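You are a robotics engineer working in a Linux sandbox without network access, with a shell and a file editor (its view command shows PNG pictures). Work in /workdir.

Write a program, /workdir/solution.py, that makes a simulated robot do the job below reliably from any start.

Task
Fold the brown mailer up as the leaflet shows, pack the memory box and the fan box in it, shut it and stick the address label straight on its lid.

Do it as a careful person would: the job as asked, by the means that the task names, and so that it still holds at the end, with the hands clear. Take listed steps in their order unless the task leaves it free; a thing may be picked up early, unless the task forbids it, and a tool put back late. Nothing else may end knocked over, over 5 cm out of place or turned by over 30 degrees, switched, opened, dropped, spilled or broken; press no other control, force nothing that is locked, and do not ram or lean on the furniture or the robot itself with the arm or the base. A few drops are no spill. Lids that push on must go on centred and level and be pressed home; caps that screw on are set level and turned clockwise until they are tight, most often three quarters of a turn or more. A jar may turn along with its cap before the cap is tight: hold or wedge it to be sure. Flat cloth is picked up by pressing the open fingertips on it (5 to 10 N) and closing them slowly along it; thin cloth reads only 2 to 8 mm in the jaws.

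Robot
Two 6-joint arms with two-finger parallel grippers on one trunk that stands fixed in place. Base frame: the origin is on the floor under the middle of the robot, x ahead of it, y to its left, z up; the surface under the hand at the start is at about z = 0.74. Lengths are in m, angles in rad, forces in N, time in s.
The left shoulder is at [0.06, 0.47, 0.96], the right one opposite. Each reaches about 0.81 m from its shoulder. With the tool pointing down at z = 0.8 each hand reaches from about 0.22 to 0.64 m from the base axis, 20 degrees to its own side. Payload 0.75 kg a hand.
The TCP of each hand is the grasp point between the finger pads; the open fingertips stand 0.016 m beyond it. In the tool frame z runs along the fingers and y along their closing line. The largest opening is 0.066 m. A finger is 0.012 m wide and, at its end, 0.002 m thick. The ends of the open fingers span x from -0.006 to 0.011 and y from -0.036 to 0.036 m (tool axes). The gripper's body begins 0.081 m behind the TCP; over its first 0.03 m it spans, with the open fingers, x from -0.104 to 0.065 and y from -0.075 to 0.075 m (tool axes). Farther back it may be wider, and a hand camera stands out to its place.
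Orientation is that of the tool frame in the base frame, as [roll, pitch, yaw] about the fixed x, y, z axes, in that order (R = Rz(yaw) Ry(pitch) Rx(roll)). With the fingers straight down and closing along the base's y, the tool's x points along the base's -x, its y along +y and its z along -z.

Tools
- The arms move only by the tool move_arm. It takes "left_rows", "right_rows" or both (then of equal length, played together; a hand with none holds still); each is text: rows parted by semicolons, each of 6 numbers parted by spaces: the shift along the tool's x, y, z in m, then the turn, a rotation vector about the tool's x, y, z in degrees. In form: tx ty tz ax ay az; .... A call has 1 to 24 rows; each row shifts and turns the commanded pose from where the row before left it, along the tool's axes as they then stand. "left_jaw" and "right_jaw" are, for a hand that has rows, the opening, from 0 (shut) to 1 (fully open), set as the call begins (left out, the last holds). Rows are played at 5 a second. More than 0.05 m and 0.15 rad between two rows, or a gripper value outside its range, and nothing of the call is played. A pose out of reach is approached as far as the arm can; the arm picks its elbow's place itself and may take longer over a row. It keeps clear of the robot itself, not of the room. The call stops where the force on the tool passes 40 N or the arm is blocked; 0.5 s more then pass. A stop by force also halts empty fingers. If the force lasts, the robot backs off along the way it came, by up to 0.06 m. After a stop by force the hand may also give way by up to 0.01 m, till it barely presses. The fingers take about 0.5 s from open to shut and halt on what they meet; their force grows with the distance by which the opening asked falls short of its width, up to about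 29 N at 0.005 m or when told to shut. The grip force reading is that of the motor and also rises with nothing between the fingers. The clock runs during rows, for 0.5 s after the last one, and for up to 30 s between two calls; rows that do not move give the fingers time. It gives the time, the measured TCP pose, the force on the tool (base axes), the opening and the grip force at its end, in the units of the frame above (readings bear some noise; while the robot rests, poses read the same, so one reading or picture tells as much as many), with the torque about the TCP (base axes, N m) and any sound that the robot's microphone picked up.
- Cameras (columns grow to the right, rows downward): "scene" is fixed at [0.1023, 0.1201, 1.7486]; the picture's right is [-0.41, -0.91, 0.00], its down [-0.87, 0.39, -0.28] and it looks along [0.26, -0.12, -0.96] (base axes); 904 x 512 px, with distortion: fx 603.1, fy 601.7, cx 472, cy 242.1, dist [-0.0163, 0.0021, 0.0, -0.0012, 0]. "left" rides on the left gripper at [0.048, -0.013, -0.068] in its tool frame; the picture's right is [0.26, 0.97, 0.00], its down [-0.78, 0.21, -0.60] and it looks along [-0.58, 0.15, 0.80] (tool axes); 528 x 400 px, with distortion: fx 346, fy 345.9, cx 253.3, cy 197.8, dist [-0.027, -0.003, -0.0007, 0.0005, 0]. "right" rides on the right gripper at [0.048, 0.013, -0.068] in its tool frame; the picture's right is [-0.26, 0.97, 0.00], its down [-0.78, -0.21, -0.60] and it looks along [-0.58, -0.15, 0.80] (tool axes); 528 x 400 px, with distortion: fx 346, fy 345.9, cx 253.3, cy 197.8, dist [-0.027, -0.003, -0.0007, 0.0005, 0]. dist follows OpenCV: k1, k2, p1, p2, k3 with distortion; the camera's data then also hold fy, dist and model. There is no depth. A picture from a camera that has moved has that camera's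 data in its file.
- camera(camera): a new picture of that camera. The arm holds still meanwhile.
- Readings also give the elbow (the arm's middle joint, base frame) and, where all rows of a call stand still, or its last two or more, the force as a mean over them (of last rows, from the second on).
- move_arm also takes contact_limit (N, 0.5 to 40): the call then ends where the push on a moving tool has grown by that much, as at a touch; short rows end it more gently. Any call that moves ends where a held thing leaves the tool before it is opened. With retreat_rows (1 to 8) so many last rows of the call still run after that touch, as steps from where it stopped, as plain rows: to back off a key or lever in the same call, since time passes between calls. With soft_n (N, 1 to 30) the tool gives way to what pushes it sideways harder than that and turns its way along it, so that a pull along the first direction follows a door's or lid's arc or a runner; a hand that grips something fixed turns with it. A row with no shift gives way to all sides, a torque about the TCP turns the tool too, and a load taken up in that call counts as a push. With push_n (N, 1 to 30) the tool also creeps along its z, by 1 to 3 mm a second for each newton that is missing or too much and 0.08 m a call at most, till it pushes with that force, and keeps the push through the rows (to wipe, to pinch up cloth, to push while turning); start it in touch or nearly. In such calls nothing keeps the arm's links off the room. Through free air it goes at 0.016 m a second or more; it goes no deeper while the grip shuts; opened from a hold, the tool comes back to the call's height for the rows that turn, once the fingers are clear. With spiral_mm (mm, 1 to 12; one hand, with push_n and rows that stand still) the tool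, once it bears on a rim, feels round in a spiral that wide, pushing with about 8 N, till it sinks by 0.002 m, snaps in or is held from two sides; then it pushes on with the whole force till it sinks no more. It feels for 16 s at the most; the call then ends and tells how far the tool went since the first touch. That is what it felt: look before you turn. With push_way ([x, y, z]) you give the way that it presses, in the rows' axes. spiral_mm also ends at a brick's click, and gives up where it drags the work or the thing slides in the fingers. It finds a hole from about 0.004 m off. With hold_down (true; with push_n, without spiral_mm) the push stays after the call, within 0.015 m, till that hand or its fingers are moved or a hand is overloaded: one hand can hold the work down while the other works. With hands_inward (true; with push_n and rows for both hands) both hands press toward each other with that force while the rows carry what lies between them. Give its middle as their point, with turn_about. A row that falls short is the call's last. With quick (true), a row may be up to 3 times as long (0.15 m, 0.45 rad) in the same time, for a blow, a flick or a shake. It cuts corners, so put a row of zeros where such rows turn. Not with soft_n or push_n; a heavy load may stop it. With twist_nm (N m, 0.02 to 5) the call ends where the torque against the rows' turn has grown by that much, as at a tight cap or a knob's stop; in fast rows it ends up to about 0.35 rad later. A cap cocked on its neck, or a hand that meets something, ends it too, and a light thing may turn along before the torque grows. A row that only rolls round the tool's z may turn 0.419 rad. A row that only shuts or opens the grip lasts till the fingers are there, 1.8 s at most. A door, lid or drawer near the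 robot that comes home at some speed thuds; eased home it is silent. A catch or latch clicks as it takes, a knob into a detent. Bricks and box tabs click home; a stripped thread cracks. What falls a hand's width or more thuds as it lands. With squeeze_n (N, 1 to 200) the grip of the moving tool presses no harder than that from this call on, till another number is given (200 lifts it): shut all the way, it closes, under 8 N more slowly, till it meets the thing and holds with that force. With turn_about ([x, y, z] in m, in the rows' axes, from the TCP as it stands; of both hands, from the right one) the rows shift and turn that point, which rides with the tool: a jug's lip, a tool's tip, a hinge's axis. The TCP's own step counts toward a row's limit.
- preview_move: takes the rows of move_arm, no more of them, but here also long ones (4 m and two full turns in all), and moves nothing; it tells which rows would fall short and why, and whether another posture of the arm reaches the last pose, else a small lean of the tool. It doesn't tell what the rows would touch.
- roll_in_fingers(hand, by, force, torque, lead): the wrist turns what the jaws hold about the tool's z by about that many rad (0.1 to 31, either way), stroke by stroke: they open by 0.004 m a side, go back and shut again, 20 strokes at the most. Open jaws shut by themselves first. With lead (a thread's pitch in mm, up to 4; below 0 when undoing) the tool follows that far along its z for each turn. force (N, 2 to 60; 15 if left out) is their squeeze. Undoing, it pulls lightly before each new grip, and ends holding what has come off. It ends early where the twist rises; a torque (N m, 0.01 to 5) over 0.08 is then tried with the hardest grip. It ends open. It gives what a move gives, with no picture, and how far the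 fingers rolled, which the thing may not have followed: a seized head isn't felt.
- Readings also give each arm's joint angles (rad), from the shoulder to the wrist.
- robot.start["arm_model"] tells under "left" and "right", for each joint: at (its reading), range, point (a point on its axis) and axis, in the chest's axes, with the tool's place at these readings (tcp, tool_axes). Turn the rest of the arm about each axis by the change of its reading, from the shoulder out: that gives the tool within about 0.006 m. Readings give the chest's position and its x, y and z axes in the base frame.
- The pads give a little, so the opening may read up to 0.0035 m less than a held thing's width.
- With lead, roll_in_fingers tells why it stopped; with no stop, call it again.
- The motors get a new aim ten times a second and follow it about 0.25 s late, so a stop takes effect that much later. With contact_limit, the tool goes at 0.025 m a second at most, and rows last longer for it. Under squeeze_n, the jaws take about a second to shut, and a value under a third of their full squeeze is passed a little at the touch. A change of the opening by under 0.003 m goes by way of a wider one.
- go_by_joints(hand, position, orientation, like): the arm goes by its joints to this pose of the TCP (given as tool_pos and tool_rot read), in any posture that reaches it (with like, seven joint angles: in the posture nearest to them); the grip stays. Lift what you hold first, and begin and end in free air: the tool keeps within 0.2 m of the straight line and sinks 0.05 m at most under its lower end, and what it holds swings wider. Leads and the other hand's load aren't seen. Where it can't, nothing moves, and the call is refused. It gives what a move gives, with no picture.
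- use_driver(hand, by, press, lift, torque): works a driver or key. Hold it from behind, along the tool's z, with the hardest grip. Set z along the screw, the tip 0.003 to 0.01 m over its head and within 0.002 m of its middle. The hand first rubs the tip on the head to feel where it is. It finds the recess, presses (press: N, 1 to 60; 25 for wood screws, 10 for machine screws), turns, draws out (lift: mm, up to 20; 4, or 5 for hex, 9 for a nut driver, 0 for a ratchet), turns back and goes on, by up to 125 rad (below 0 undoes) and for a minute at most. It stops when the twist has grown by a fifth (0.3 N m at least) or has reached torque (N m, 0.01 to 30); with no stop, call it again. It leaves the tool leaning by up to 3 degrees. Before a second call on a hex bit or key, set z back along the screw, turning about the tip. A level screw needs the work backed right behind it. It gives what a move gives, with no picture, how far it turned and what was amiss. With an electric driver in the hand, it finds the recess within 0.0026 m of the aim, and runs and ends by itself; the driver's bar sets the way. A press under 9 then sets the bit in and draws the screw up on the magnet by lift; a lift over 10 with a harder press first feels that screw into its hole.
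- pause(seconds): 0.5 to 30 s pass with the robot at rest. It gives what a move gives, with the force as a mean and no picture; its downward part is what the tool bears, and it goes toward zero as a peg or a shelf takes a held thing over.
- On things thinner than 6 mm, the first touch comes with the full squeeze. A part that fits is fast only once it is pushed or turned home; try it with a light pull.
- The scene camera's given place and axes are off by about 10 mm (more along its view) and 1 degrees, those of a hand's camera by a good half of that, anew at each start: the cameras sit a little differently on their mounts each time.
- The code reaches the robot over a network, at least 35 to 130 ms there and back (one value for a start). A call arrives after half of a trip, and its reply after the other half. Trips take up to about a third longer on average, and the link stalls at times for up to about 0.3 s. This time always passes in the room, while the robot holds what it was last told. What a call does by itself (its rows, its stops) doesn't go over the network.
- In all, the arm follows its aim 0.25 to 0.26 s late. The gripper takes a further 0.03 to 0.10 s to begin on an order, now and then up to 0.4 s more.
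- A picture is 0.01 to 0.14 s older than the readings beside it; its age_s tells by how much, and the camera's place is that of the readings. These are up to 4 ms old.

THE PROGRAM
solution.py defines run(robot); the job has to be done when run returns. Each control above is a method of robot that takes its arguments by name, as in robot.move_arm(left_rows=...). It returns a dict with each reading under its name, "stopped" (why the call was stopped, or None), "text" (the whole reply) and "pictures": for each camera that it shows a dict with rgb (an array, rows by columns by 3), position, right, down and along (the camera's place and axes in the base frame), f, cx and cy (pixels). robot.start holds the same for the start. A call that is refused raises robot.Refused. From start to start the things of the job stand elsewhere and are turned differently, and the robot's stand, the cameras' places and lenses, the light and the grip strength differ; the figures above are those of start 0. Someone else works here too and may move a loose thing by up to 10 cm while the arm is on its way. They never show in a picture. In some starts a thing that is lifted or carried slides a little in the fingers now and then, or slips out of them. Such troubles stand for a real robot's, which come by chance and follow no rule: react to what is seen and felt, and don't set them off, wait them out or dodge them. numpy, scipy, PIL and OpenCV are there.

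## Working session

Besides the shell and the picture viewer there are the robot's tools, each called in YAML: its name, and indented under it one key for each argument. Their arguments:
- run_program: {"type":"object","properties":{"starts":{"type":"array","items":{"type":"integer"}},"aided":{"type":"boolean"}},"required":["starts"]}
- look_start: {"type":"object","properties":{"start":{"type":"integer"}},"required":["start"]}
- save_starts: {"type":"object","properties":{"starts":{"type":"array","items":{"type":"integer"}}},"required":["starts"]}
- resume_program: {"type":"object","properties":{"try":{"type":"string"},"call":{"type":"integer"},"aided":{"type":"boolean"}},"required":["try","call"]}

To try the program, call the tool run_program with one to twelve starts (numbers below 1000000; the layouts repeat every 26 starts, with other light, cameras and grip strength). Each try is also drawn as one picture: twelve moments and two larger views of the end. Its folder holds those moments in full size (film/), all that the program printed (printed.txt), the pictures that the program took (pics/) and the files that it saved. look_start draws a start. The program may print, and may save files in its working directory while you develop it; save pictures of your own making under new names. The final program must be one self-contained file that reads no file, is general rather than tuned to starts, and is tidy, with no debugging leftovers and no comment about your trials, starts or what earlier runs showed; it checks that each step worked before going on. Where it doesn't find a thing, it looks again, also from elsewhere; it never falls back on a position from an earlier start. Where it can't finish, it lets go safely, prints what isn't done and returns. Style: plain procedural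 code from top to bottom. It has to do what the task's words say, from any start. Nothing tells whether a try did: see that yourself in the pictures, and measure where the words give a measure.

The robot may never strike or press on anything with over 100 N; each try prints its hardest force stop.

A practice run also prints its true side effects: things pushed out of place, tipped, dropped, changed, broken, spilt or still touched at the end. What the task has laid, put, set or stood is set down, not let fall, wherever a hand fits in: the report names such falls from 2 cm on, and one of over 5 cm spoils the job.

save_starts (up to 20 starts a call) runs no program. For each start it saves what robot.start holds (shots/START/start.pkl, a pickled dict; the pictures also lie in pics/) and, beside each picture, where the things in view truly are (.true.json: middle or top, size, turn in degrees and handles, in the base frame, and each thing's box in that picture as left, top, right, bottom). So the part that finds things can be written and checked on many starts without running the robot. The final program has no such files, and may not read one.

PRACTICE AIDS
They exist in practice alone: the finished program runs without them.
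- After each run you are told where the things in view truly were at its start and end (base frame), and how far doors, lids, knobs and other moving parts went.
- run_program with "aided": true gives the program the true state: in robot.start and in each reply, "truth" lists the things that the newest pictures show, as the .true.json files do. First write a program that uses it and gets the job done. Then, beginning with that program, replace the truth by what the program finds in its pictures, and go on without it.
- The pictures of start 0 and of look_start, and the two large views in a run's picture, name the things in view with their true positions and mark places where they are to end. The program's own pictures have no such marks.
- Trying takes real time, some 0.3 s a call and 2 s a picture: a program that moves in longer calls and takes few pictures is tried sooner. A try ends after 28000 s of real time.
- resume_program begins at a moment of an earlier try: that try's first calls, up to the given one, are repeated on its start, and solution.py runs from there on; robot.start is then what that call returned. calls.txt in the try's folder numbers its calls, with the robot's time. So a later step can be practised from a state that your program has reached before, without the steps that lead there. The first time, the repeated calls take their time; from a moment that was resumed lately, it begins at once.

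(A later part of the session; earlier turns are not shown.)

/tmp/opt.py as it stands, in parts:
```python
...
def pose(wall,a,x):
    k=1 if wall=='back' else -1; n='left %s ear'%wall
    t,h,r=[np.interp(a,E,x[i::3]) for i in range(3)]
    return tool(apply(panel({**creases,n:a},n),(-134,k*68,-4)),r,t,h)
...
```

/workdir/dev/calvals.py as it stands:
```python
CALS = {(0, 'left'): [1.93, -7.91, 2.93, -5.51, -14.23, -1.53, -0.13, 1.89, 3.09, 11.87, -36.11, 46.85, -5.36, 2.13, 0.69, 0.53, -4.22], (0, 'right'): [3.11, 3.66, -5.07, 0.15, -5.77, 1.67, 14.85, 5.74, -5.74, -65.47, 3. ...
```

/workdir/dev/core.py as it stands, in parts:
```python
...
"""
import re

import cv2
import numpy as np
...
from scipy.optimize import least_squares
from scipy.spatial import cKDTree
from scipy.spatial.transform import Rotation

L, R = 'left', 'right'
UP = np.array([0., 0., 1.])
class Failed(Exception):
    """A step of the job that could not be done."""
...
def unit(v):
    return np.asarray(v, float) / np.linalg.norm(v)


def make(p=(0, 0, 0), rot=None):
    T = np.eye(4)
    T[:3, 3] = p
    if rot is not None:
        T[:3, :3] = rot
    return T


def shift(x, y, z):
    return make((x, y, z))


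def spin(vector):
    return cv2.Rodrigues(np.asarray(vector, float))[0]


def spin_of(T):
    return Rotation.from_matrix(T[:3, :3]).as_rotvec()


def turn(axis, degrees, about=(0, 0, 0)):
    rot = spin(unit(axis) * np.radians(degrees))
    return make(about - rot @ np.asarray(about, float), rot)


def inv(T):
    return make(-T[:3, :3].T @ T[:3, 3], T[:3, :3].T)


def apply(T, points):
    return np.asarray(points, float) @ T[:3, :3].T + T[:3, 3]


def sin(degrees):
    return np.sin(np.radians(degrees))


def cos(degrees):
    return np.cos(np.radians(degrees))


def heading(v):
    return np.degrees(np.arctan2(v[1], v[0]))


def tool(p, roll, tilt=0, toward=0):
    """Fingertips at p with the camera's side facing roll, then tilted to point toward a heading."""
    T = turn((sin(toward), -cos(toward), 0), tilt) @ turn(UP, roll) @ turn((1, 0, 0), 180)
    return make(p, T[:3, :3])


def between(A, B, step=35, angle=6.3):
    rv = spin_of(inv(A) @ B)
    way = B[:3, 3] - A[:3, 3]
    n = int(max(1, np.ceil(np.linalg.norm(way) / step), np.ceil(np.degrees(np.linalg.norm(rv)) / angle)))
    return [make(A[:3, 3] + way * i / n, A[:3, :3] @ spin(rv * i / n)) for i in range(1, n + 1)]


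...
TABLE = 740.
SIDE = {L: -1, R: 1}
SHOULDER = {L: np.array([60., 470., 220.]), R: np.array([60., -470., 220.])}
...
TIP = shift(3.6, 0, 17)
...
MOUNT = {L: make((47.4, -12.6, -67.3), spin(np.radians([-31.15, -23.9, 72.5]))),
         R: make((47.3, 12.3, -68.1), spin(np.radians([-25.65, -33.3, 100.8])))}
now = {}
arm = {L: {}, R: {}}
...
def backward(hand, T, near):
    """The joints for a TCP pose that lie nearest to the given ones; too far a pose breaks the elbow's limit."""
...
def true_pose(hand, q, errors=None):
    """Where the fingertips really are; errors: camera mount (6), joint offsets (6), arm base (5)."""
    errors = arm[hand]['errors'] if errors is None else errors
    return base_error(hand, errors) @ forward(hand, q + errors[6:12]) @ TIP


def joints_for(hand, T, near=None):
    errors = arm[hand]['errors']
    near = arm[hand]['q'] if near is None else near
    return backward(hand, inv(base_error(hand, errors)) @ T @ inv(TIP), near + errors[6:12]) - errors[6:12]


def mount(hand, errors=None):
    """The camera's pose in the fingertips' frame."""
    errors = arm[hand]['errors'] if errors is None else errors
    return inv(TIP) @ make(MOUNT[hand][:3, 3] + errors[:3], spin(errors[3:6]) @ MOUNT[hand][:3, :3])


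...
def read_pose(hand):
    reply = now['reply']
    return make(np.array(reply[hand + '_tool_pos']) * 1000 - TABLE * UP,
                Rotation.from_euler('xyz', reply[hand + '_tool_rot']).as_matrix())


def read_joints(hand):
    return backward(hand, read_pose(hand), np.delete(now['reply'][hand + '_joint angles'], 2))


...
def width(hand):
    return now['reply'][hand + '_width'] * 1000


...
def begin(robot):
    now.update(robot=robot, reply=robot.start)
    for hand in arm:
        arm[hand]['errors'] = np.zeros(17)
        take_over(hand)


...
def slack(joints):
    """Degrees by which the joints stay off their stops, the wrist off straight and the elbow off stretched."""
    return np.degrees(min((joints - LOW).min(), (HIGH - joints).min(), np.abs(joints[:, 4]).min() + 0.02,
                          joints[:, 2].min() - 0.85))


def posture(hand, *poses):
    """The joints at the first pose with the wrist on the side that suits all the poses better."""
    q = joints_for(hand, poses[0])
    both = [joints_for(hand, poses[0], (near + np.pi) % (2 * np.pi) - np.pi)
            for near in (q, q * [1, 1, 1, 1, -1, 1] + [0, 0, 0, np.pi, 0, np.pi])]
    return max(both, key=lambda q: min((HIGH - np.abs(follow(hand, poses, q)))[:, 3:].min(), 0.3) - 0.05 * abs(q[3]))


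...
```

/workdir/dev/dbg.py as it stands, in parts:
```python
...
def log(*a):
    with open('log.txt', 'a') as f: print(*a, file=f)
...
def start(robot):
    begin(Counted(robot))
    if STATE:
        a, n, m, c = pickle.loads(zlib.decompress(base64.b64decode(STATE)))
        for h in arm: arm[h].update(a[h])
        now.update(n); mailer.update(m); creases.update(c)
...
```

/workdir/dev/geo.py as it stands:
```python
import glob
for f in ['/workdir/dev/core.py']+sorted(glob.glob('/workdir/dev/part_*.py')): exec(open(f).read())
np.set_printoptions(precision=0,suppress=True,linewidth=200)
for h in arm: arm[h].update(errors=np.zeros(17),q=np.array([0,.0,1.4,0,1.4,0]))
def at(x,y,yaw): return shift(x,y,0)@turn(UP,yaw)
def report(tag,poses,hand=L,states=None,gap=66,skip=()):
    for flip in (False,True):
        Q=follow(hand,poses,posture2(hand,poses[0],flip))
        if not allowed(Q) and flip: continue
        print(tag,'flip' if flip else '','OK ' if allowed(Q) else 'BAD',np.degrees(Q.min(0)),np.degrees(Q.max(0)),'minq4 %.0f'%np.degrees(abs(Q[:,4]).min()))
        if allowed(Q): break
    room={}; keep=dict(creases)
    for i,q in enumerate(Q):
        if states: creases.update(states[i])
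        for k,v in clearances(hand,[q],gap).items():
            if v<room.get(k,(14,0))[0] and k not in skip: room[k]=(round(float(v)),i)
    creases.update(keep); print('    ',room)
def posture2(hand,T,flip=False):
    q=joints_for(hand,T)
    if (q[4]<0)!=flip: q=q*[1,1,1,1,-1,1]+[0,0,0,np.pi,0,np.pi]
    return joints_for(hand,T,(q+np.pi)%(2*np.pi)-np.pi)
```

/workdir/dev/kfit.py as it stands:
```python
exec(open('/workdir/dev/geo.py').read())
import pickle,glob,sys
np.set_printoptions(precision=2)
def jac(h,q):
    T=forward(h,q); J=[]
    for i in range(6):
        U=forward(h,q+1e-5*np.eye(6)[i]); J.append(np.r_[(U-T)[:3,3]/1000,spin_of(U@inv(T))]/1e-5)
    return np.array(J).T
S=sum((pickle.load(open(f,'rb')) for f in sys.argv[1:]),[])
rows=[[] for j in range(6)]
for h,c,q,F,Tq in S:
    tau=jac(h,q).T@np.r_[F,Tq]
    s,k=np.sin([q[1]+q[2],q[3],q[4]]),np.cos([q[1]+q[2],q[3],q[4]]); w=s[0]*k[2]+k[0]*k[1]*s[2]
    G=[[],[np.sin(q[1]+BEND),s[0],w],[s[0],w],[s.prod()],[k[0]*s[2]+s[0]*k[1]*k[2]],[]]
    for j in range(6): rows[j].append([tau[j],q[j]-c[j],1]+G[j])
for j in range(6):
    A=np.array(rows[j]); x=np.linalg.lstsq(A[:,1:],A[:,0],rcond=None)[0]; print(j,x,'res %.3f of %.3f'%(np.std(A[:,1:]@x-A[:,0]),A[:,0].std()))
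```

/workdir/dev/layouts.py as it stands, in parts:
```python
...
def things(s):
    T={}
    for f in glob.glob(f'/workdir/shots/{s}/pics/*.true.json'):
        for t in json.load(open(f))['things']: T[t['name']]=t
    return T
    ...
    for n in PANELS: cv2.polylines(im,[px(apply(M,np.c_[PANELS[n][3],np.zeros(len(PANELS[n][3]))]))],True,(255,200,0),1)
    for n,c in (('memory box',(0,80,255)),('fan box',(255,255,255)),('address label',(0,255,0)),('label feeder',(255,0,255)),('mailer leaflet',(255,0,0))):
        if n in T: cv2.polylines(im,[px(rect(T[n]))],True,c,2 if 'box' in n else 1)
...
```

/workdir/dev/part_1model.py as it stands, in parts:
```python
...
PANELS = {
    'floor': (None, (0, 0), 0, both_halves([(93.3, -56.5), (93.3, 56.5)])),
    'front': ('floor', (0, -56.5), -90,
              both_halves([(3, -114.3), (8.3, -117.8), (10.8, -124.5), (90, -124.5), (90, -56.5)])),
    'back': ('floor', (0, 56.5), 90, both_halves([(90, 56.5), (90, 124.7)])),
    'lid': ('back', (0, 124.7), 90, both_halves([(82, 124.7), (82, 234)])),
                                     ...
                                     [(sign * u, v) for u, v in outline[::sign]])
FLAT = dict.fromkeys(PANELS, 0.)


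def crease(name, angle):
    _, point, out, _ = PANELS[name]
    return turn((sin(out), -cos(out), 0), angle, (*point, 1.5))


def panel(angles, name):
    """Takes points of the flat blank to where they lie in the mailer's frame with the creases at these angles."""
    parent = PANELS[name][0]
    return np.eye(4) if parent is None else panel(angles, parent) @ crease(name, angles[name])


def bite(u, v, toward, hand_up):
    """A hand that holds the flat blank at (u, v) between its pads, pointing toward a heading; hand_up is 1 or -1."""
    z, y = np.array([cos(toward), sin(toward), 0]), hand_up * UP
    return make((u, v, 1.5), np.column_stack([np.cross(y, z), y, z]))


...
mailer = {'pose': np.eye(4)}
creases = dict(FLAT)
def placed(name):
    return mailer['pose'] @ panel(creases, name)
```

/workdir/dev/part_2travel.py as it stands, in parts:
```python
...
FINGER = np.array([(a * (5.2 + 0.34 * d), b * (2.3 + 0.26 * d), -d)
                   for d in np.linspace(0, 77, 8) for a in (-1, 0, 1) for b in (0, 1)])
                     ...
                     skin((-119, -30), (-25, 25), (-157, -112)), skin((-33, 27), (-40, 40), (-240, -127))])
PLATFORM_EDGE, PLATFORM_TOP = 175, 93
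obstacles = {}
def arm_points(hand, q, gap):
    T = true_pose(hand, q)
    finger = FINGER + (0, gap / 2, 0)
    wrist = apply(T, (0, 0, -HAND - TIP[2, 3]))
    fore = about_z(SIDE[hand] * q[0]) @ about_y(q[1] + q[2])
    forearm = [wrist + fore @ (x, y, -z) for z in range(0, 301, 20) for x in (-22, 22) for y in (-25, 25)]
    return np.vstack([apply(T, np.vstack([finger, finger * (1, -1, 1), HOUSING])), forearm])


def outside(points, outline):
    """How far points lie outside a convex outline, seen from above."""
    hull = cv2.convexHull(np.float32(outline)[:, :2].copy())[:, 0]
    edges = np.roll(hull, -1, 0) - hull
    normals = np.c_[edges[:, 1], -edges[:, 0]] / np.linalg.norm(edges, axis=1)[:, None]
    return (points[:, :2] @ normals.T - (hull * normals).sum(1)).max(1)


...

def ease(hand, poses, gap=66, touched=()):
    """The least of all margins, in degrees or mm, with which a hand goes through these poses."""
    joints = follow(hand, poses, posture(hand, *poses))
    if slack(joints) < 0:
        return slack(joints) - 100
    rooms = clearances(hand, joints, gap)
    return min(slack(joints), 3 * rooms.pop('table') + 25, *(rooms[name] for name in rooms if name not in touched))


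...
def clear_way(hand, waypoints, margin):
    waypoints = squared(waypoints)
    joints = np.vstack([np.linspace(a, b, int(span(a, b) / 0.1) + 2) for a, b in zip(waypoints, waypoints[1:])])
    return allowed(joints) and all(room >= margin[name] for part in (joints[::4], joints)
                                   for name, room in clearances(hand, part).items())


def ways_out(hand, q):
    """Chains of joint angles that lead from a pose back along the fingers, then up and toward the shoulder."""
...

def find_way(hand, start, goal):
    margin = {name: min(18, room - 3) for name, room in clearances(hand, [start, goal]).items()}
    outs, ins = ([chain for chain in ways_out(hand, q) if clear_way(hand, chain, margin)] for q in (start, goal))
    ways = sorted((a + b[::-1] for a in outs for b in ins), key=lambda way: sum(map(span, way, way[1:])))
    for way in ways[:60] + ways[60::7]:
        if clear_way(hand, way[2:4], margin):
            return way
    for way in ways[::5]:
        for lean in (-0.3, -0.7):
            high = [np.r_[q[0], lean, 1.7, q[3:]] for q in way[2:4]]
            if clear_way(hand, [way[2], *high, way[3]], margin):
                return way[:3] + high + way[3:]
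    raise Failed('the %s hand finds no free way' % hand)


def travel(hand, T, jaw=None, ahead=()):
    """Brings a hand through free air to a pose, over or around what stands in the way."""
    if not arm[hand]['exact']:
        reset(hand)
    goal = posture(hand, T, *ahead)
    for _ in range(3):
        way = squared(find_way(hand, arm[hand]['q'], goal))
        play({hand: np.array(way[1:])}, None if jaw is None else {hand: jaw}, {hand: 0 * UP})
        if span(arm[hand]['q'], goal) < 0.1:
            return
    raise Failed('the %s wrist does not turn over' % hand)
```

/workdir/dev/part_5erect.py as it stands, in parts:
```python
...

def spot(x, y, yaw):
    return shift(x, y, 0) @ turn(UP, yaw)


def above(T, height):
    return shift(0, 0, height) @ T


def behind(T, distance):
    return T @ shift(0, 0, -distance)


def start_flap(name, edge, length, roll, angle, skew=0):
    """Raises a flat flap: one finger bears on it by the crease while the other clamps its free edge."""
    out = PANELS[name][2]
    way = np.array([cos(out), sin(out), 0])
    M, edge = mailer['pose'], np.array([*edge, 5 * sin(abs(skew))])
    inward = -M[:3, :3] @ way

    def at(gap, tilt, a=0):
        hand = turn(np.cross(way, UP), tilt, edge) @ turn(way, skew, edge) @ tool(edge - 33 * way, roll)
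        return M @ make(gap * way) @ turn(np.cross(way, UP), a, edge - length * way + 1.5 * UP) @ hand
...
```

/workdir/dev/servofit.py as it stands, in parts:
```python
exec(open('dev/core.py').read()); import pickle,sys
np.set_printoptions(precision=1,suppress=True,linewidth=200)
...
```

View /tmp/a.png

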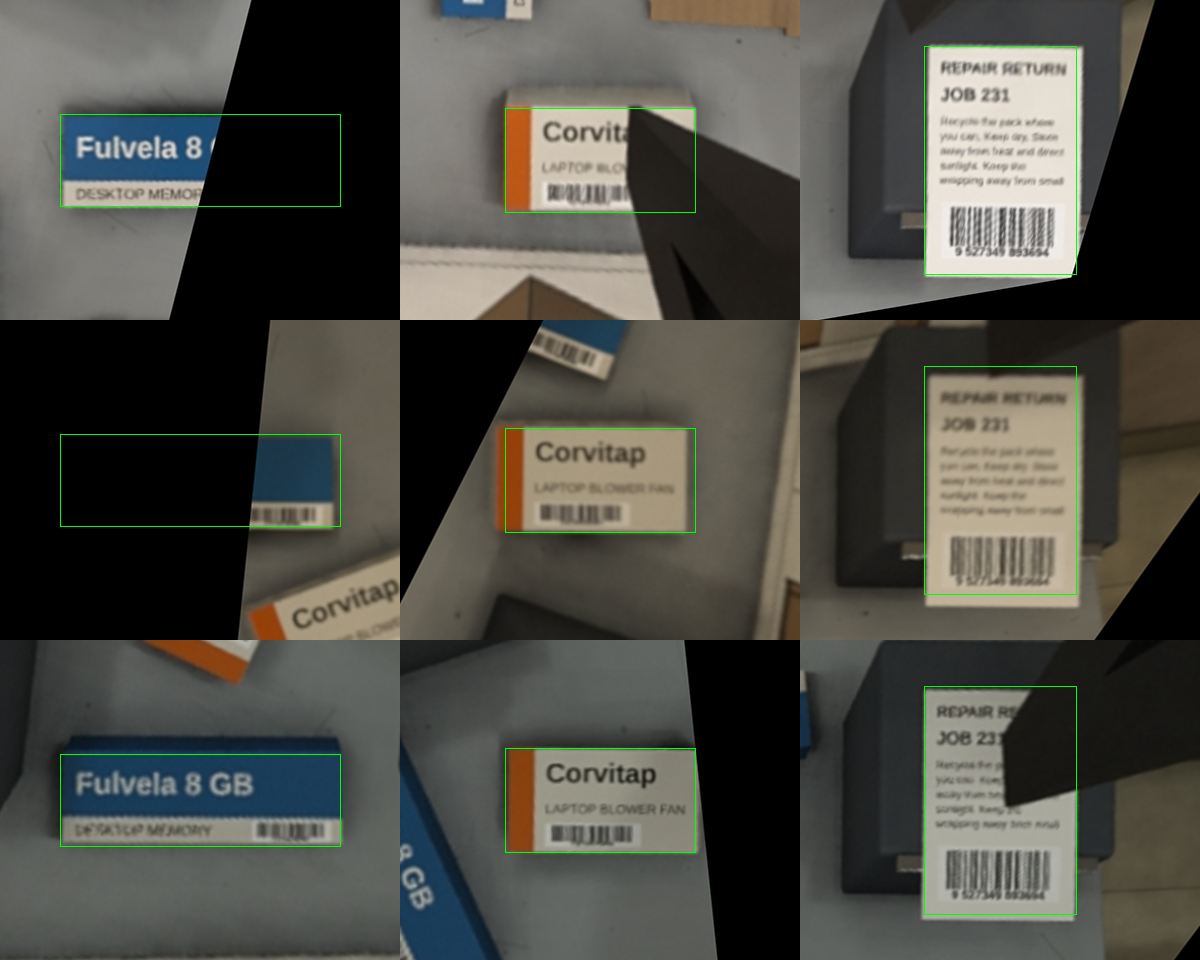

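```bash
cd /workdir; mkdir -p dev/old; cp dev/core.py dev/part_*.py dev/dbg.py dev/old/; mv dev/e[0-9]*.py dev/lib?.py dev/outline*.py dev/kfit.py dev/dims.py dev/servofit.py dev/old/
python3 - <<'E'
import re
s=open('dev/core.py').read()
s=s.replace("import re\n","import re\nfrom functools import lru_cache\n")
s=re.sub(r"MOUNT = \{L.*?\}\n","",s,flags=re.S)
s=s.replace("""    return inv(TIP) @ make(MOUNT[hand][:3, 3] + errors[:3], spin(errors[3:6]) @ MOUNT[hand][:3, :3])""","""    stated = arm[hand]['mount']
    return inv(TIP) @ make(stated[:3, 3] + errors[:3], spin(errors[3:6]) @ stated[:3, :3])""")
s=s.replace("""def read_joints(hand):""","""def stated_pose(picture):
    axes = Rotation.from_matrix(np.column_stack([picture[key] for key in ('right', 'down', 'along')]))
    return make(np.array(picture['position']) * 1000 - TABLE * UP, axes.as_matrix())


def read_joints(hand):""")
s=s.replace("""        arm[hand]['errors'] = np.zeros(17)
""","""        arm[hand].update(errors=np.zeros(17), mount=inv(read_pose(hand)) @ stated_pose(robot.start['pictures'][hand]))
""")
s=s.replace("""def between(A, B""","""def spot(x, y, yaw):
    return shift(x, y, 0) @ turn(UP, yaw)


def above(T, height):
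    return shift(0, 0, height) @ T


def behind(T, distance):
    return T @ shift(0, 0, -distance)


def oblong(left, right, near, far):
    return [(left, near), (right, near), (right, far), (left, far)]


def solid(outline, *heights):
    return np.array([(u, v, z) for z in heights for u, v in outline], float)


def between(A, B""")
open('dev/core.py','w').write(s)
s=open('dev/part_5erect.py').read()
s=re.sub(r"def spot.*?(def start_flap)",r"\1",s,flags=re.S); open('dev/part_5erect.py','w').write(s)
s=open('dev/part_1model.py').read()
s=s.replace("def crease(name","@lru_cache(maxsize=999)\ndef crease(name"); open('dev/part_1model.py','w').write(s)
E
cat > dev/part_3see.py <<'E'


# ---------------------------------------------------------------- seeing

def project(view, T, points):
    p = apply(T, points)
    return p[:, :2] / np.maximum(p[:, 2:], 8) @ view['lens'][:2, :2] + view['lens'][:2, 2]


def fill(image, pixels, value):
    cv2.fillConvexPoly(image, cv2.convexHull(np.int32(np.rint(16 * pixels))), value, shift=4)


def camera(view, errors=None):
    return true_pose(view['hand'], view['q'], errors) @ mount(view['hand'], errors)


def develop(hand, picture):
    """A picture as warmth (red over blue) and whiteness, both as logarithms, and where no arm hides it."""
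    lens = np.array([[picture['f'], 0, picture['cx']], [0, picture['fy'], picture['cy']], [0, 0, 1]])
    rgb = cv2.undistort(np.float32(picture['rgb']), lens, np.array(picture['dist'], float))
    red, _, blue = cv2.split(np.log(cv2.GaussianBlur(rgb, (0, 0), 0.7) + 2))
    view = {'hand': hand, 'lens': lens, 'colour': np.dstack([red - blue, np.minimum(red, blue)]),
            'q': backward(hand, stated_pose(picture) @ inv(arm[hand]['mount']), read_joints(hand))}
    seen = np.ones(red.shape, np.uint8)
    for sign in (1, -1):
        fill(seen, project(view, inv(mount(hand)), (FINGER + (0, width(hand) / 2, 0)) * (1, sign, 1)), 0)
    other = apply(inv(camera(view)), arm_points(OTHER[hand], read_joints(OTHER[hand]), width(OTHER[hand])))
    for pixel, depth in zip(project(view, np.eye(4), other), other[:, 2]):
        if depth > 30:
            cv2.circle(seen, (int(pixel[0]), int(pixel[1])), int(12 * lens[0, 0] / depth), 0, -1)
    margin = 21 if arm[hand]['errors'].any() else 61
    view['seen'] = np.float32(cv2.erode(seen, np.ones((margin, margin), np.uint8)))
    return view


# How things look from above: the height of their top, and patches with their warmth and whiteness over the table's.
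LOOKS = {
    'blank': (3, [(outline, 0.5, 0) for *_, outline in PANELS.values()]),
    'leaflet': (0, [(oblong(-210, 210, 0, 70), 0, 0.4)]),
    'memory box': (17, [(oblong(-70, 70, -10, 23), -1.4, -1.2), (oblong(-70, 70, -23, -10), 0, 0.3),
                        (oblong(-62, 26, 1, 12), -0.7, -0.4)]),
    'fan box': (22, [(oblong(-47.5, -35, -26, 26), 1.8, -1.5), (oblong(-35, 47.5, -26, 26), 0.1, 0.6)]),
    'feeder': (75, [(oblong(-58, 58, -31, 83), 0, -0.6), (oblong(-38, 38, -57, 57), 0, 0.7),
                    (oblong(-26, 26, -46, -24), 0, 0.2)]),
    'label': (0, [(oblong(-38, 38, -57, 57), -0.5, 0.7)])}


def contrast(colour, seen):
    def blur(image):
        return cv2.GaussianBlur(image, (0, 0), 2.5)

    seen = np.dstack([seen, seen])
    return np.tanh((colour - blur(colour * seen) / (blur(seen) + 1e-4)) * np.float32([4, 6])) * seen


def match(views, name, near, reach, turns, cell):
    """Slides and turns a thing's look over the views, laid flat around a pose. Gives the likeness and the pose."""
    height, patches = LOOKS[name]
    r = int(max(np.hypot(*corner) for outline, *_ in patches for corner in outline) / cell) + 6
    n = r + int(reach / cell)
    drawing = np.zeros((10 * r + 5, 10 * r + 5, 2), np.float32)
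    for outline, *colour in patches:
        fill(drawing, 5 * (np.array(outline) / cell + r) + 2, colour)
    drawing = cv2.resize(drawing, (2 * r + 1,) * 2, interpolation=cv2.INTER_AREA)
    drawing = contrast(drawing, np.ones_like(drawing[..., 0]))
    flat, count = 0, 0
    for view in views:
        warp = view['lens'] @ (inv(camera(view)) @ near @ shift(-n * cell, -n * cell, height))[:3, [0, 1, 3]]
        colour, seen = (cv2.warpPerspective(view[key], warp * (cell, cell, 1), (2 * n + 1,) * 2,
                                            flags=cv2.WARP_INVERSE_MAP + cv2.INTER_LINEAR) for key in ('colour', 'seen'))
        seen = np.float32(seen > 0.99)
        flat, count = flat + contrast(colour, seen), count + seen
    flat /= np.maximum(count, 1)[..., None]
    found = []
    for angle in turns:
        turned = cv2.warpAffine(drawing, cv2.getRotationMatrix2D((r, r), -float(angle), 1), (2 * r + 1,) * 2)
        _, score, _, place = cv2.minMaxLoc(cv2.matchTemplate(flat, turned, cv2.TM_CCORR))
        found.append((score / np.linalg.norm(turned) / np.linalg.norm(drawing), *(np.array(place) + r - n) * cell, angle))
    score, *place = max(found)
    return score, near @ spot(*place)


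def search(views, name, near, reach, swing=180):
    score, rough = match(views, name, near, reach, np.arange(-swing, swing + 1, 6), 3)
    return score, match(views, name, rough, 9, np.arange(-6, 6.1, 0.5), 1)[1]


def rim(outline):
    """Points along a panel's edges, with the way that leads out of it."""
    points = []
    for a, b in zip(solid(outline, 0), np.roll(solid(outline, 0), -1, 0)):
        points += [(a + t * unit(b - a), np.cross(unit(b - a), UP)) for t in np.arange(2, np.linalg.norm(b - a) - 1, 4)]
    return np.array([(p, out) for p, out in points if abs(p[0]) < 233 or not 18 < abs(p[1]) < 41]).transpose(1, 0, 2)


RIMS = {name: rim(outline) for name, (*_, outline) in PANELS.items()}
SLABS = {name: solid(outline, 0, 3) for name, (*_, outline) in PANELS.items()}


def silhouette(view, T, angles):
    mask = np.zeros_like(view['seen'])
    for name in PANELS:
        fill(mask, project(view, T @ panel(angles, name), SLABS[name]), 1)
    return mask


def sample(image, pixels, order=1):
    return map_coordinates(image, [pixels[..., 1], pixels[..., 0]], order=order)


def edges(view, T, angles, reach):
    """Pairs points on the outline of the mailer, at T in the camera's frame, with the nearest edge of card."""
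    mask, pairs = silhouette(view, T, angles), []
    steps = np.arange(-reach - 1.5, reach + 1.6, 0.25)
    for name, (points, out) in RIMS.items():
        P = T @ panel(angles, name)
        middle = project(view, P, points + 1.5 * UP)
        across = (project(view, P, points + 1.5 * UP + np.cross(UP, out)) - middle) @ [[0, -1], [1, 0]]
        across /= np.linalg.norm(across, axis=1)[:, None] + 1e-9
        across, points = np.r_[across, -across], np.r_[points, points]
        upper = ((project(view, P, points + UP) - project(view, P, points)) * across).sum(1) > 0
        points = points + 3 * UP * upper[:, None]
        pixels = project(view, P, points)
        free = (sample(mask, pixels[:, None] + across[:, None] * [[2.5], [5]], 0).max(1) == 0) & (apply(P, points)[:, 2] > 40)
        points, across = points[free], across[free]
        lines = pixels[free, None] + across[:, None] * steps[:, None]
        warmth = sample(view['colour'][..., 0], lines)
        drop = (warmth[:, :-12] - warmth[:, 12:] + warmth[:, 3:-9] - warmth[:, 9:-3]) * sample(view['seen'], lines).min(1)[:, None]
        good = drop.max(1) > 0.2
        pairs.append((name, points[good], across[good], lines[good, 6 + drop[good].argmax(1)]))
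    return pairs


def misfit(view, T, angles, pairs):
    return np.concatenate([((project(view, T @ panel(angles, name), points) - found) * across).sum(1)
                           for name, points, across, found in pairs])


# ---------------------------------------------------------------- learning the arms' errors

SPREAD = np.array([5] * 3 + [0.01] * 3 + [0.04] * 6 + [4] * 3 + [0.005] * 2)


def sight(view, blank):
    """The camera's pose over the flat blank from one picture, with weights that tell how sure it is."""
    score, blank = match([view], 'blank', blank, 80, np.arange(-12, 13, 3), 6)
    C = inv(blank) @ camera(view)
    for reach in (18, 12, 7, 4, 3, 2):
        def moved(x):
            return make(C[:3, 3] + x[:3], spin(x[3:] / 200) @ C[:3, :3])

        pairs = edges(view, inv(C), FLAT, reach)
        fit = least_squares(lambda x: np.r_[misfit(view, inv(moved(x)), FLAT, pairs), x * reach / 90], np.zeros(6),
                            loss='cauchy', f_scale=reach / 4, max_nfev=8)
        C = moved(fit.x)
    doubt = 4 * np.linalg.inv(fit.jac.T @ fit.jac) + 0.04 * np.eye(6)
    view.update(over=C, weights=np.linalg.cholesky(np.linalg.inv(doubt)).T, hits=np.sum(np.abs(fit.fun) < 1))
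    return view


def fit_errors(views, blank):
    """Finds the errors of both arms and the blank's pose that agree best with all sightings."""
    def residuals(x):
        errors, M = {L: x[3:20] * SPREAD, R: x[20:] * SPREAD}, inv(blank @ spot(*x[:3]))
        parts = [x[:3] / 200, x[3:]]
        for view in views:
            C = M @ camera(view, errors[view['hand']])
            parts.append(view['weights'] @ np.r_[(C - view['over'])[:3, 3], 200 * spin_of(C @ inv(view['over']))])
        return np.concatenate(parts)

    fit = least_squares(residuals, np.r_[0, 0, 0, arm[L]['errors'] / SPREAD, arm[R]['errors'] / SPREAD], max_nfev=6)
    arm[L]['errors'], arm[R]['errors'] = fit.x[3:20] * SPREAD, fit.x[20:] * SPREAD
    return blank @ spot(*fit.x[:3]), np.linalg.norm(fit.fun[37:].reshape(-1, 6), axis=1)
E
sed -i "s/^L, R = 'left', 'right'/L, R = 'left', 'right'\nOTHER = {L: R, R: L}/" dev/core.py
cat > dev/caltest.py <<'E'
exec(open('/workdir/dev/layouts.py').read().split("if __name__")[0]); exec(open('dev/calvals.py').read())
import time,types
np.set_printoptions(precision=1)
U=np.r_[[1]*3,[.001]*9,[1]*3,.001,.001]
ALL={}
for s in (0,1,25):
    st=pickle.load(open(f'shots/{s}/start.pkl','rb')); begin(types.SimpleNamespace(start=st))
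    Lg=pickle.load(open(f'runs/006_start{s}/log.pkl','rb')); m=Lg[0]['truth'][0]; M=spot(m['centre'][0]*1000,m['centre'][1]*1000,m['yaw'])
    V=[]; t=time.time()
    for l in Lg:
        now['reply']=l['r']; v=sight(develop(l['cam'],l['pic']),M@spot(10,-10,3)); V.append(v)
    print(s,'t %.1f'%(time.time()-t),[int(v['hits']) for v in V]); t=time.time()
    B,e=fit_errors(V,M); print('t %.1f'%(time.time()-t),e,(inv(M)@B)[:3,3],heading((inv(M)@B)[:,0]))
    for h in arm: print(arm[h]['errors']/U,'\n',np.array(CALS[s,h]))
    ALL[s]=(M,[{k:x for k,x in v.items() if k not in('colour','seen')} for v in V],{h:dict(arm[h]) for h in arm},B)
pickle.dump(ALL,open('/tmp/sights.pkl','wb'))
E
python3 dev/caltest.py
```

```text
0 t 5.0 [49, 108, 148, 133, 112, 116, 202, 108, 112, 134, 84, 64, 235, 143, 139, 219, 154, 152, 204, 66, 99, 58, 81, 135, 103, 158, 134, 60, 96, 147, 70, 194, 158, 137, 96, 122, 91, 72, 140, 206]
t 0.9 [1.7 1.  1.6 0.5 0.9 1.8 2.2 1.  1.3 1.2 0.7 0.7 2.3 0.7 1.2 1.6 0.9 1.  0.6 0.6 0.8 0.7 0.7 0.9 0.6 0.6 1.2 0.8 1.4 0.9 1.2 0.7 1.  1.4 0.7 1.1 0.5 0.5 1.1 2.1] [3.9 5.7 0. ] -0.04995182900002762
[  1.8  -7.8   2.9  -5.5 -13.5  -1.5   0.4   3.    2.4  11.8 -36.2  46.6   0.1  -1.3   0.5  -0.4  -4.8] 
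 [  1.9  -7.9   2.9  -5.5 -14.2  -1.5  -0.1   1.9   3.1  11.9 -36.1  46.9  -5.4   2.1   0.7   0.5  -4.2]
[  2.9   3.8  -4.9   1.1  -5.    1.6  12.9   6.8  -7.1 -66.    3.2  34.3  -0.1   1.3   0.1  -1.5  -1.1] 
 [  3.1   3.7  -5.1   0.1  -5.8   1.7  14.8   5.7  -5.7 -65.5   3.3  35.3  -4.2   4.9   0.1  -2.   -1.9]
1 t 5.3 [140, 110, 204, 123, 101, 68, 103, 49, 110, 120, 116, 95, 93, 94, 103, 104, 138, 138, 158, 90, 160, 200, 100, 82, 157, 146, 84, 99, 48, 138, 28, 89, 123, 81, 138, 39, 129, 54, 197, 144]
t 0.9 [  0.9   0.6   1.2   1.4   0.5   0.3   1.4   1.2   1.4   2.    1.1   0.6   0.8   0.5   1.2   1.1   3.5   1.1   0.6   1.2   1.2   0.6   1.1   1.3   2.7   2.   25.3  10.   22.9  31.1  84.9   8.3  10.2
  16.1  19.7 121.2  27.1  12.1  25.8  17.1] [ -1.5 -11.2   0. ] -1.5443827811262085
[  6.   -1.1  -6.2  14.1   6.    2.1  33.8  -4.6  -6.    3.6  23.9 -34.9   0.2   8.7  -1.   -1.3   3.9] 
 [  6.   -1.4  -6.5  14.2   6.3   2.1   7.4  -3.6  -6.4   3.2  23.4 -33.7   5.4   2.6  -0.2  -0.1   4.6]
[ -1.3  -3.3  -5.   -4.8  -4.    4.8  48.1 -98.3  24.3 -71.6  13.7  68.1  -0.2  -8.7 -49.7 -30.7 -21.3] 
 [  -0.5    1.3   -0.9   -6.7    0.2    4.2   27.7   -3.5    5.7 -121.5  -31.3   70.8  -11.3   11.    -2.7   -8.9   -8. ]
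25 t 5.2 [16, 124, 105, 176, 140, 149, 76, 145, 108, 92, 102, 91, 18, 25, 70, 58, 66, 188, 115, 121, 33, 112, 80, 88, 93, 247, 96, 120, 135, 153, 173, 109, 141, 99, 189, 106, 146, 149, 60, 71]
t 0.9 [64.1  3.5  4.7  4.5  4.9  8.4  3.5  4.4  3.5  8.2  4.9  5.5 10.   3.8  4.4  3.7  4.2  3.5  4.1  3.6 61.2  4.5  5.1  2.5  4.   3.2  1.4  0.8  0.4  0.7  0.7  0.4  1.3  1.   0.8  1.1  1.   0.5  1.
  0.7] [-0.4  0.   0. ] 0.01826731484860761
[  4.5  -3.5 -11.6 -10.1  -0.3  -4.7 -23.    7.4 -20.7  47.7  32.3  81.7   0.3  -1.    2.2   0.6   6.7] 
 [  5.9  -4.6 -10.5  -6.1  -0.7  -5.  -11.2  -8.9  -7.3  47.6  25.2  88.8   4.7   3.4  -0.6  -0.5   8.5]
[-5.1 -2.6  3.7 -4.2  0.2  2.   1.   1.4 -8.3 -7.9 15.5 27.7 -0.3  1.  -0.8  2.5  1.4] 
 [-5.3 -2.5  3.5 -3.7  1.3  1.9 -1.7 -0.2 -7.6 -8.1 15.3 26.6 -2.1  1.5 -0.6  1.6  2.6]
```

```bash
cd /workdir; python3 - <<'E'
s=open('dev/part_2travel.py').read()
a=s.index("def outside("); b=s.index("def ease(")
s=s[:a]+'''def hull(points):
    return np.unique(ConvexHull(points).equations.round(5), axis=0)


def outside(points, planes):
    """How far points lie outside a convex body."""
    return (planes[:, :3] @ points.T + planes[:, 3:]).max(0)


BODIES = {name: hull(slab) for name, slab in SLABS.items()}


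def clearances(hand, joints, gap=66):
    """The room that is left between an arm at these joint angles and each thing around it."""
    points = np.vstack([arm_points(hand, q, gap) for q in joints])
    other = cKDTree(arm_points(OTHER[hand], arm[OTHER[hand]]['q'], 66))
    room = {'table': points[:, 2].min(),
            'platform': np.hypot(np.maximum(points[:, 0] - PLATFORM_EDGE, 0),
                                 np.maximum(points[:, 2] - PLATFORM_TOP, 0)).min() - 12,
            'arm': other.query(points[::3], distance_upper_bound=70)[0].min() - 35}
    points = points[points[:, 2] < max(300, room['table'] + 1)]
    for name, planes in obstacles.items():
        room[name] = outside(points, planes).min()
    for name, planes in BODIES.items():
        room[name] = outside(points, planes @ inv(placed(name))).min() + 1.5
    return room


'''+s[b:]
a=s.index("def find_way("); b=s.index("def travel(")
s=s[:a]+'''def find_way(hand, start, goal):
    margin = {name: min(18, room - 3) for name, room in clearances(hand, [start, goal]).items()}
    chains = ways_out(hand, start), ways_out(hand, goal)
    is_clear = lru_cache(maxsize=None)(lambda end, i: clear_way(hand, chains[end][i], margin))
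    ways = sorted(((a + b[::-1], i, j) for i, a in enumerate(chains[0]) for j, b in enumerate(chains[1])),
                  key=lambda way: sum(map(span, way[0], way[0][1:])))
    open_ways = []
    for way, i, j in ways:
        if is_clear(0, i) and is_clear(1, j):
            open_ways.append(way)
            if (len(open_ways) < 60 or len(open_ways) % 7 == 0) and clear_way(hand, way[2:4], margin):
                return way
    for way in open_ways[::5]:
        for lean in (-0.3, -0.7):
            high = [np.r_[q[0], lean, 1.7, q[3:]] for q in way[2:4]]
            if clear_way(hand, [way[2], *high, way[3]], margin):
                return way[:3] + high + way[3:]
    raise Failed('the %s hand finds no free way' % hand)


'''+s[b:]
s=s.replace("""    forearm = [wrist + fore @ (x, y, -z) for z in range(0, 301, 20) for x in (-22, 22) for y in (-25, 25)]
""","").replace("HOUSING])), forearm])","HOUSING])), wrist + TUBE @ fore.T])").replace("PLATFORM_EDGE, PLATFORM_TOP =","TUBE = solid(oblong(-22, 22, -25, 25), *range(-300, 1, 20))\nPLATFORM_EDGE, PLATFORM_TOP =")
open('dev/part_2travel.py','w').write(s)
s=open('dev/part_3see.py').read(); l="SLABS = {name: solid(outline, 0, 3) for name, (*_, outline) in PANELS.items()}\n"
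s=s.replace(l,''); open('dev/part_3see.py','w').write(s)
s=open('dev/part_1model.py').read(); s=s.replace("FLAT = dict",l+"FLAT = dict"); open('dev/part_1model.py','w').write(s)
s=open('dev/core.py').read(); s=s.replace("import cKDTree","import ConvexHull, cKDTree"); open('dev/core.py','w').write(s)
E
cat >> dev/part_3see.py <<'E'


def gaze(hand, target, eye, roll):
    """The hand's pose with its camera at eye and the target in the part of the picture that the fingers leave free."""
    ray = np.subtract(target, eye)
    C = tool(eye, roll, np.degrees(np.arccos(-unit(ray)[2])), heading(ray))
    return C @ turn((1, 0, 0), -8) @ turn((0, 1, 0), 3 * SIDE[hand]) @ inv(mount(hand))


def in_sight(hand, T, points):
    """The share of the points that lie in the free part of the picture."""
    p = apply(inv(T @ mount(hand)), points)
    x, y = (p[:, :2] / np.maximum(p[:, 2:], 1)).T
    return np.mean((np.abs(x) < 0.7) & (np.abs(y) < 0.54) & ((y < -0.22 - 0.25 * SIDE[hand] * x) | (np.abs(x) < 0.27)))


def varied_views(hand, count):
    """Poses that show much of the blank's outline, with the joints as unlike as can be."""
    outline = apply(mailer['pose'], np.vstack([SLABS[name] for name in PANELS if PANELS[name][0] != 'floor']))
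    rng, poses, joints = np.random.default_rng(count), [], []
    for _ in range(4000):
        eye = rng.uniform((180, -120, 290), (620, 620, 480))
        T = gaze(hand, apply(mailer['pose'], rng.uniform((-60, -20, 0), (60, 120, 0))), eye, rng.uniform(0, 360))
        q = joints_for(hand, T, np.array([0, 0, 1.4, 0, 1.4, 0]))
        if (len(poses) < 90 and slack(q[None]) > 10 and q[4] > 0.3 and -(T @ mount(hand))[2, 2] > 0.6
                and in_sight(hand, T, outline) > 0.55 and min(clearances(hand, [q]).values()) > 34):
            poses.append(T)
            joints.append(q * (2, 2, 2, 1.5, 1.5, 0.7))
    joints, chosen = np.array(joints), [int(np.argmin([(T @ mount(hand))[2, 2] for T in poses]))]
    while len(chosen) < count:
        chosen.append(np.linalg.norm(joints[:, None] - joints[chosen], axis=2).min(1).argmax())
    return [poses[i] for i in chosen[:1] + sorted(chosen[1:], key=lambda i: joints[i, 5])]
E
cat > /tmp/t.py <<'E'
exec(open('/workdir/dev/layouts.py').read().split("if __name__")[0])
import time,types
np.set_printoptions(precision=1)
obstacles['leaflet']=hull(np.r_[solid(oblong(465,900,-420,200),0),solid(oblong(630,900,-420,200),270)])
for s in (0,2,5,8,21):
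    st=pickle.load(open(f'shots/{s}/start.pkl','rb')); begin(types.SimpleNamespace(start=st)); m=things(s)['brown mailer']; M=mailer['pose']=spot(m['centre'][0]*1000,m['centre'][1]*1000,m['yaw'])
    arm[R]['q']=joints_for(R,tool((290,-330,200),-120)); arm[L]['q']=joints_for(L,tool((300,560,250),180))
    for h in arm:
      arm[h]['errors'][0]=1e-6; v0=develop(h,st['pictures'][h])
      for N in (8,12):
        t=time.time(); P=varied_views(h,N); t=time.time()-t; H=np.diag(np.r_[[1e-4]*3,np.ones(17)]); hs=[]
        def cam(x,q): return inv(M@spot(*x[:3]))@true_pose(h,q,x[3:]*SPREAD)@mount(h,x[3:]*SPREAD)
        def d(A,B): return np.r_[(A-B)[:3,3],200*spin_of(A@inv(B))]
        for T in P:
            q=joints_for(h,T,np.array([0,0,1.4,0,1.4,0])); C=cam(np.zeros(20),q); v=dict(v0,q=q); sil=cv2.GaussianBlur(silhouette(v,inv(C),FLAT),(0,0),1)*.5; v['colour']=np.dstack([sil,0*sil]); sight(v,M); hs.append(int(v['hits']))
            J=v['weights']@np.array([d(cam(e*1e-3,q),C)*1e3 for e in np.eye(20)]).T; H+=J.T@J*2
        S=np.linalg.inv(H); out=[]
        for W,eye in ([(tool((290,380,0),180),(400,330,380)),(tool((400,550,0),-90),(400,330,380))] if h==L else [(tool((360,-280,75),120,35,0),(380,-280,280)),(tool((380,150,70),120,70,50),(380,50,330))]):
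            q=posture(h,W); qe=posture(h,gaze(h,W[:3,3]+.1,eye,90))
            def rel(x):
                e=x[3:]*SPREAD; C0=true_pose(h,qe)@mount(h); C=true_pose(h,qe,e)@mount(h,e); r=C[:3,:3]@apply(inv(C0),W[:3,3]); p=C[:3,3]+r*(W[2,3]-C[2,3])/r[2]; A=true_pose(h,q,e)
                return np.r_[A[:3,3]-p,np.degrees(spin_of(A@inv(W)))]
            J=np.array([(rel(e*1e-3)-rel(e*0))*1e3 for e in np.eye(20)]).T; out.append(np.sqrt(np.diag(J@S@J.T)))
        print(s,h,N,'%.1fs'%t,*out,min(hs),max(hs))
E
python3 /tmp/t.py
```

```text
0 left 8 0.8s [0.3 0.2 0.5 0.1 0.1 2.3] [0.3 0.4 0.6 0.1 0.1 2.3] 234 311
0 left 12 0.7s [0.3 0.2 0.5 0.1 0.1 2.3] [0.3 0.3 0.5 0.1 0.1 2.3] 203 354
0 right 8 0.7s [0.4 0.4 1.1 0.3 0.1 2.2] [0.4 0.6 1.  0.3 0.4 2.2] 257 363
0 right 12 0.8s [0.3 0.3 0.8 0.3 0.1 2.2] [0.3 0.4 0.7 0.3 0.4 2.2] 264 362
2 left 8 0.7s [0.3 0.2 0.6 0.1 0.1 2.3] [0.2 0.3 0.7 0.1 0.1 2.3] 250 341
2 left 12 0.8s [0.3 0.2 0.5 0.1 0.1 2.3] [0.2 0.3 0.5 0.1 0.1 2.3] 222 348
2 right 8 0.7s [0.6 0.6 1.3 0.3 0.1 2.2] [0.7 0.8 1.  0.3 0.4 2.1] 322 399
2 right 12 0.7s [0.4 0.5 1.3 0.3 0.1 2.2] [0.5 0.7 1.  0.3 0.4 2.1] 289 398
5 left 8 0.7s [0.3 0.2 0.5 0.1 0.1 2.3] [0.2 0.4 0.6 0.1 0.1 2.3] 249 378
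5 left 12 0.7s [0.2 0.2 0.4 0.1 0.1 2.3] [0.2 0.3 0.5 0.1 0.1 2.3] 233 366
5 right 8 0.7s [0.4 0.5 1.1 0.3 0.1 2.2] [0.5 0.7 1.  0.3 0.4 2.2] 229 354
5 right 12 0.7s [0.2 0.3 0.8 0.3 0.1 2.2] [0.3 0.4 0.6 0.3 0.4 2.2] 255 339
8 left 8 0.7s [0.3 0.3 0.6 0.1 0.1 2.3] [0.3 0.4 0.7 0.1 0.1 2.3] 232 294
8 left 12 0.7s [0.2 0.2 0.4 0.1 0.1 2.3] [0.2 0.3 0.5 0.1 0.1 2.3] 252 386
8 right 8 0.8s [0.4 0.5 1.2 0.3 0.1 2.2] [0.4 0.7 0.9 0.3 0.4 2.2] 234 345
8 right 12 0.8s [0.3 0.3 0.9 0.3 0.1 2.2] [0.4 0.5 0.8 0.3 0.4 2.2] 245 365
21 left 8 0.7s [0.3 0.2 0.5 0.1 0.1 2.3] [0.3 0.4 0.5 0.1 0.1 2.3] 227 302
21 left 12 0.7s [0.3 0.2 0.4 0.1 0.1 2.3] [0.3 0.3 0.5 0.1 0.1 2.3] 211 336
21 right 8 0.7s [0.4 0.5 1.2 0.3 0.2 2.2] [0.5 0.7 1.  0.3 0.4 2.2] 284 379
21 right 12 0.8s [0.3 0.4 1.  0.3 0.1 2.2] [0.4 0.5 0.8 0.3 0.4 2.2] 287 399
```

```bash
cd /workdir; cat > /tmp/t.py <<'E'
exec(open('/workdir/dev/layouts.py').read().split("if __name__")[0])
arm[L]['q']=joints_for(L,tool((300,560,250),180))
for n in PANELS: creases[n]=90
for x in (370,395,420):
  print('x',x,'yaw',list(range(-97,-40,7)))
  for y in (150,175,200,225):
    o=[]
    for yaw in range(-97,-40,7):
        M=mailer['pose']=spot(x,y,yaw); r=[]
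        for up in (1,-1):
            P=[M @ shift(22, 57 - np.sqrt(96 ** 2 - h * h), 70 + h) @ turn((-1, 0, 0), p) @ bite(0, 0, 120, up) for h,p in ((50,18),(25,21),(5,25))]
            r.append(ease(R,P,3,PANELS)); d=max(np.linalg.norm(apply(T,(0,0,-217))-SHOULDER[R]) for T in P)
        o.append('%3d/%3d(%3d)'%(*np.maximum(r,-99),d))
    print(y,*o)
# pick
for n in PANELS: creases[n]=0
mailer['pose']=spot(400,900,0)
for s in range(26):
    t=things(s)['address label']; B=shift(t['centre'][0]*1000,t['centre'][1]*1000,75)@turn(UP,t['yaw'])
    print(s,[['%d'%ease(R,[B@make((5,-33-24*cos(a),24*sin(a)))@turn((-1,0,0),al)@shift(0,0,g/2-1.5)@bite(0,11,120,up) for a,g in ((0,40),(al,0))],40) for up in (1,-1)] for al in (45,55,65)],end='; ')
E
python3 /tmp/t.py | tr -d "'"
```

```text
x 370 yaw [-97, -90, -83, -76, -69, -62, -55, -48, -41]
150  -7/ -6(527)   0/  0(504)   5/  4(484)  11/ 10(468)  21/ 16(458)  23/ 18(453)  23/ 23(454)  22/ 22(460)  20/ 21(471)
175  -7/ -6(551)   0/  0(528)   5/  4(508)  11/ 10(492)  19/ 16(482)  20/ 18(476)  20/ 20(476)  19/ 20(481)  18/ 18(492)
200  -7/-99(576)   0/  0(552)   5/  4(532)  11/ 10(516)  16/ 16(505)  17/ 17(499)  17/ 17(498)  16/ 16(503)  15/ 15(512)
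225 -99/-99(600) -99/-99(577)   5/  4(556)  10/  9(540)  12/ 12(529)  13/ 13(522)  13/ 13(521)  13/ 13(525)  11/ 12(534)
x 395 yaw [-97, -90, -83, -76, -69, -62, -55, -48, -41]
150   3/  3(531)   9/  9(509)  15/ 15(491)  20/ 20(477)  21/ 21(468)  21/ 21(465)  21/ 21(467)  20/ 21(474)  18/ 19(486)
175   3/  3(556)   9/  9(533)  14/ 14(514)  17/ 16(500)  18/ 18(491)  18/ 19(487)  18/ 18(488)  17/ 18(494)  15/ 16(506)
200 -99/-99(580)   6/  5(557)  10/ 10(538)  13/ 12(524)  14/ 14(514)  15/ 15(509)  15/ 15(510)  14/ 14(515)  12/ 13(526)
225 -99/-99(604) -99/-99(582)   5/  4(562)   8/  8(547)  10/ 10(537)  11/ 11(532)  11/ 12(532)  10/ 11(537)   8/  9(547)
x 420 yaw [-97, -90, -83, -76, -69, -62, -55, -48, -41]
150  10/ 10(537)  14/ 13(516)  17/ 16(498)  19/ 18(486)  20/ 19(479)  20/ 20(477)  19/ 20(480)  18/ 19(489)  16/ 17(502)
175   6/  4(561)  10/  9(540)  13/ 13(522)  15/ 15(509)  16/ 16(501)  17/ 17(498)  16/ 17(501)  15/ 16(509)  13/ 14(521)
200 -99/-99(585)   5/  3(564)   9/  8(545)  11/ 11(532)  13/ 13(524)  13/ 13(520)  13/ 13(522)  12/ 12(529)  10/ 10(541)
225 -99/-99(609) -99/-99(587)   3/  1(569)   7/  6(555)   9/  8(546)   9/  9(542)   9/  9(544)   8/  8(550)   5/  6(561)
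0 [[-5, -4], [9, 11], [16, 16]]; 1 [[14, 15], [19, 19], [18, 17]]; 2 [[27, 27], [13, 12], [6, 6]]; 3 [[15, 15], [22, 22], [21, 20]]; 4 [[32, 32], [17, 17], [4, 3]]; 5 [[-12, -12], [0, 0], [12, 13]]; 6 [[33, 34], [29, 29], [16, 16]]; 7 [[31, 32], [18, 17], [8, 7]]; 8 [[-3, -5], [13, 13], [20, 21]]; 9 [[29, 29], [28, 27], [28, 27]]; 10 [[30, 29], [15, 14], [8, 7]]; 11 [[31, 30], [20, 19], [20, 18]]; 12 [[-12, -12], [-4, -3], [8, 10]]; 13 [[30, 31], [19, 18], [17, 16]]; 14 [[17, 17], [20, 22], [26, 25]]; 15 [[-5, -5], [11, 11], [17, 16]]; 16 [[27, 27], [13, 12], [4, 4]]; 17 [[18, 17], [20, 23], [26, 25]]; 18 [[-12, -12], [-7, -5], [7, 9]]; 19 [[25, 25], [22, 21], [18, 17]]; 20 [[10, 10], [16, 16], [18, 17]]; 21 [[5, 4], [20, 19], [15, 14]]; 22 [[17, 17], [22, 22], [18, 17]]; 23 [[31, 31], [16, 15], [8, 7]]; 24 [[31, 30], [17, 16], [14, 14]]; 25 [[16, 16], [21, 21], [22, 21]]; 
```

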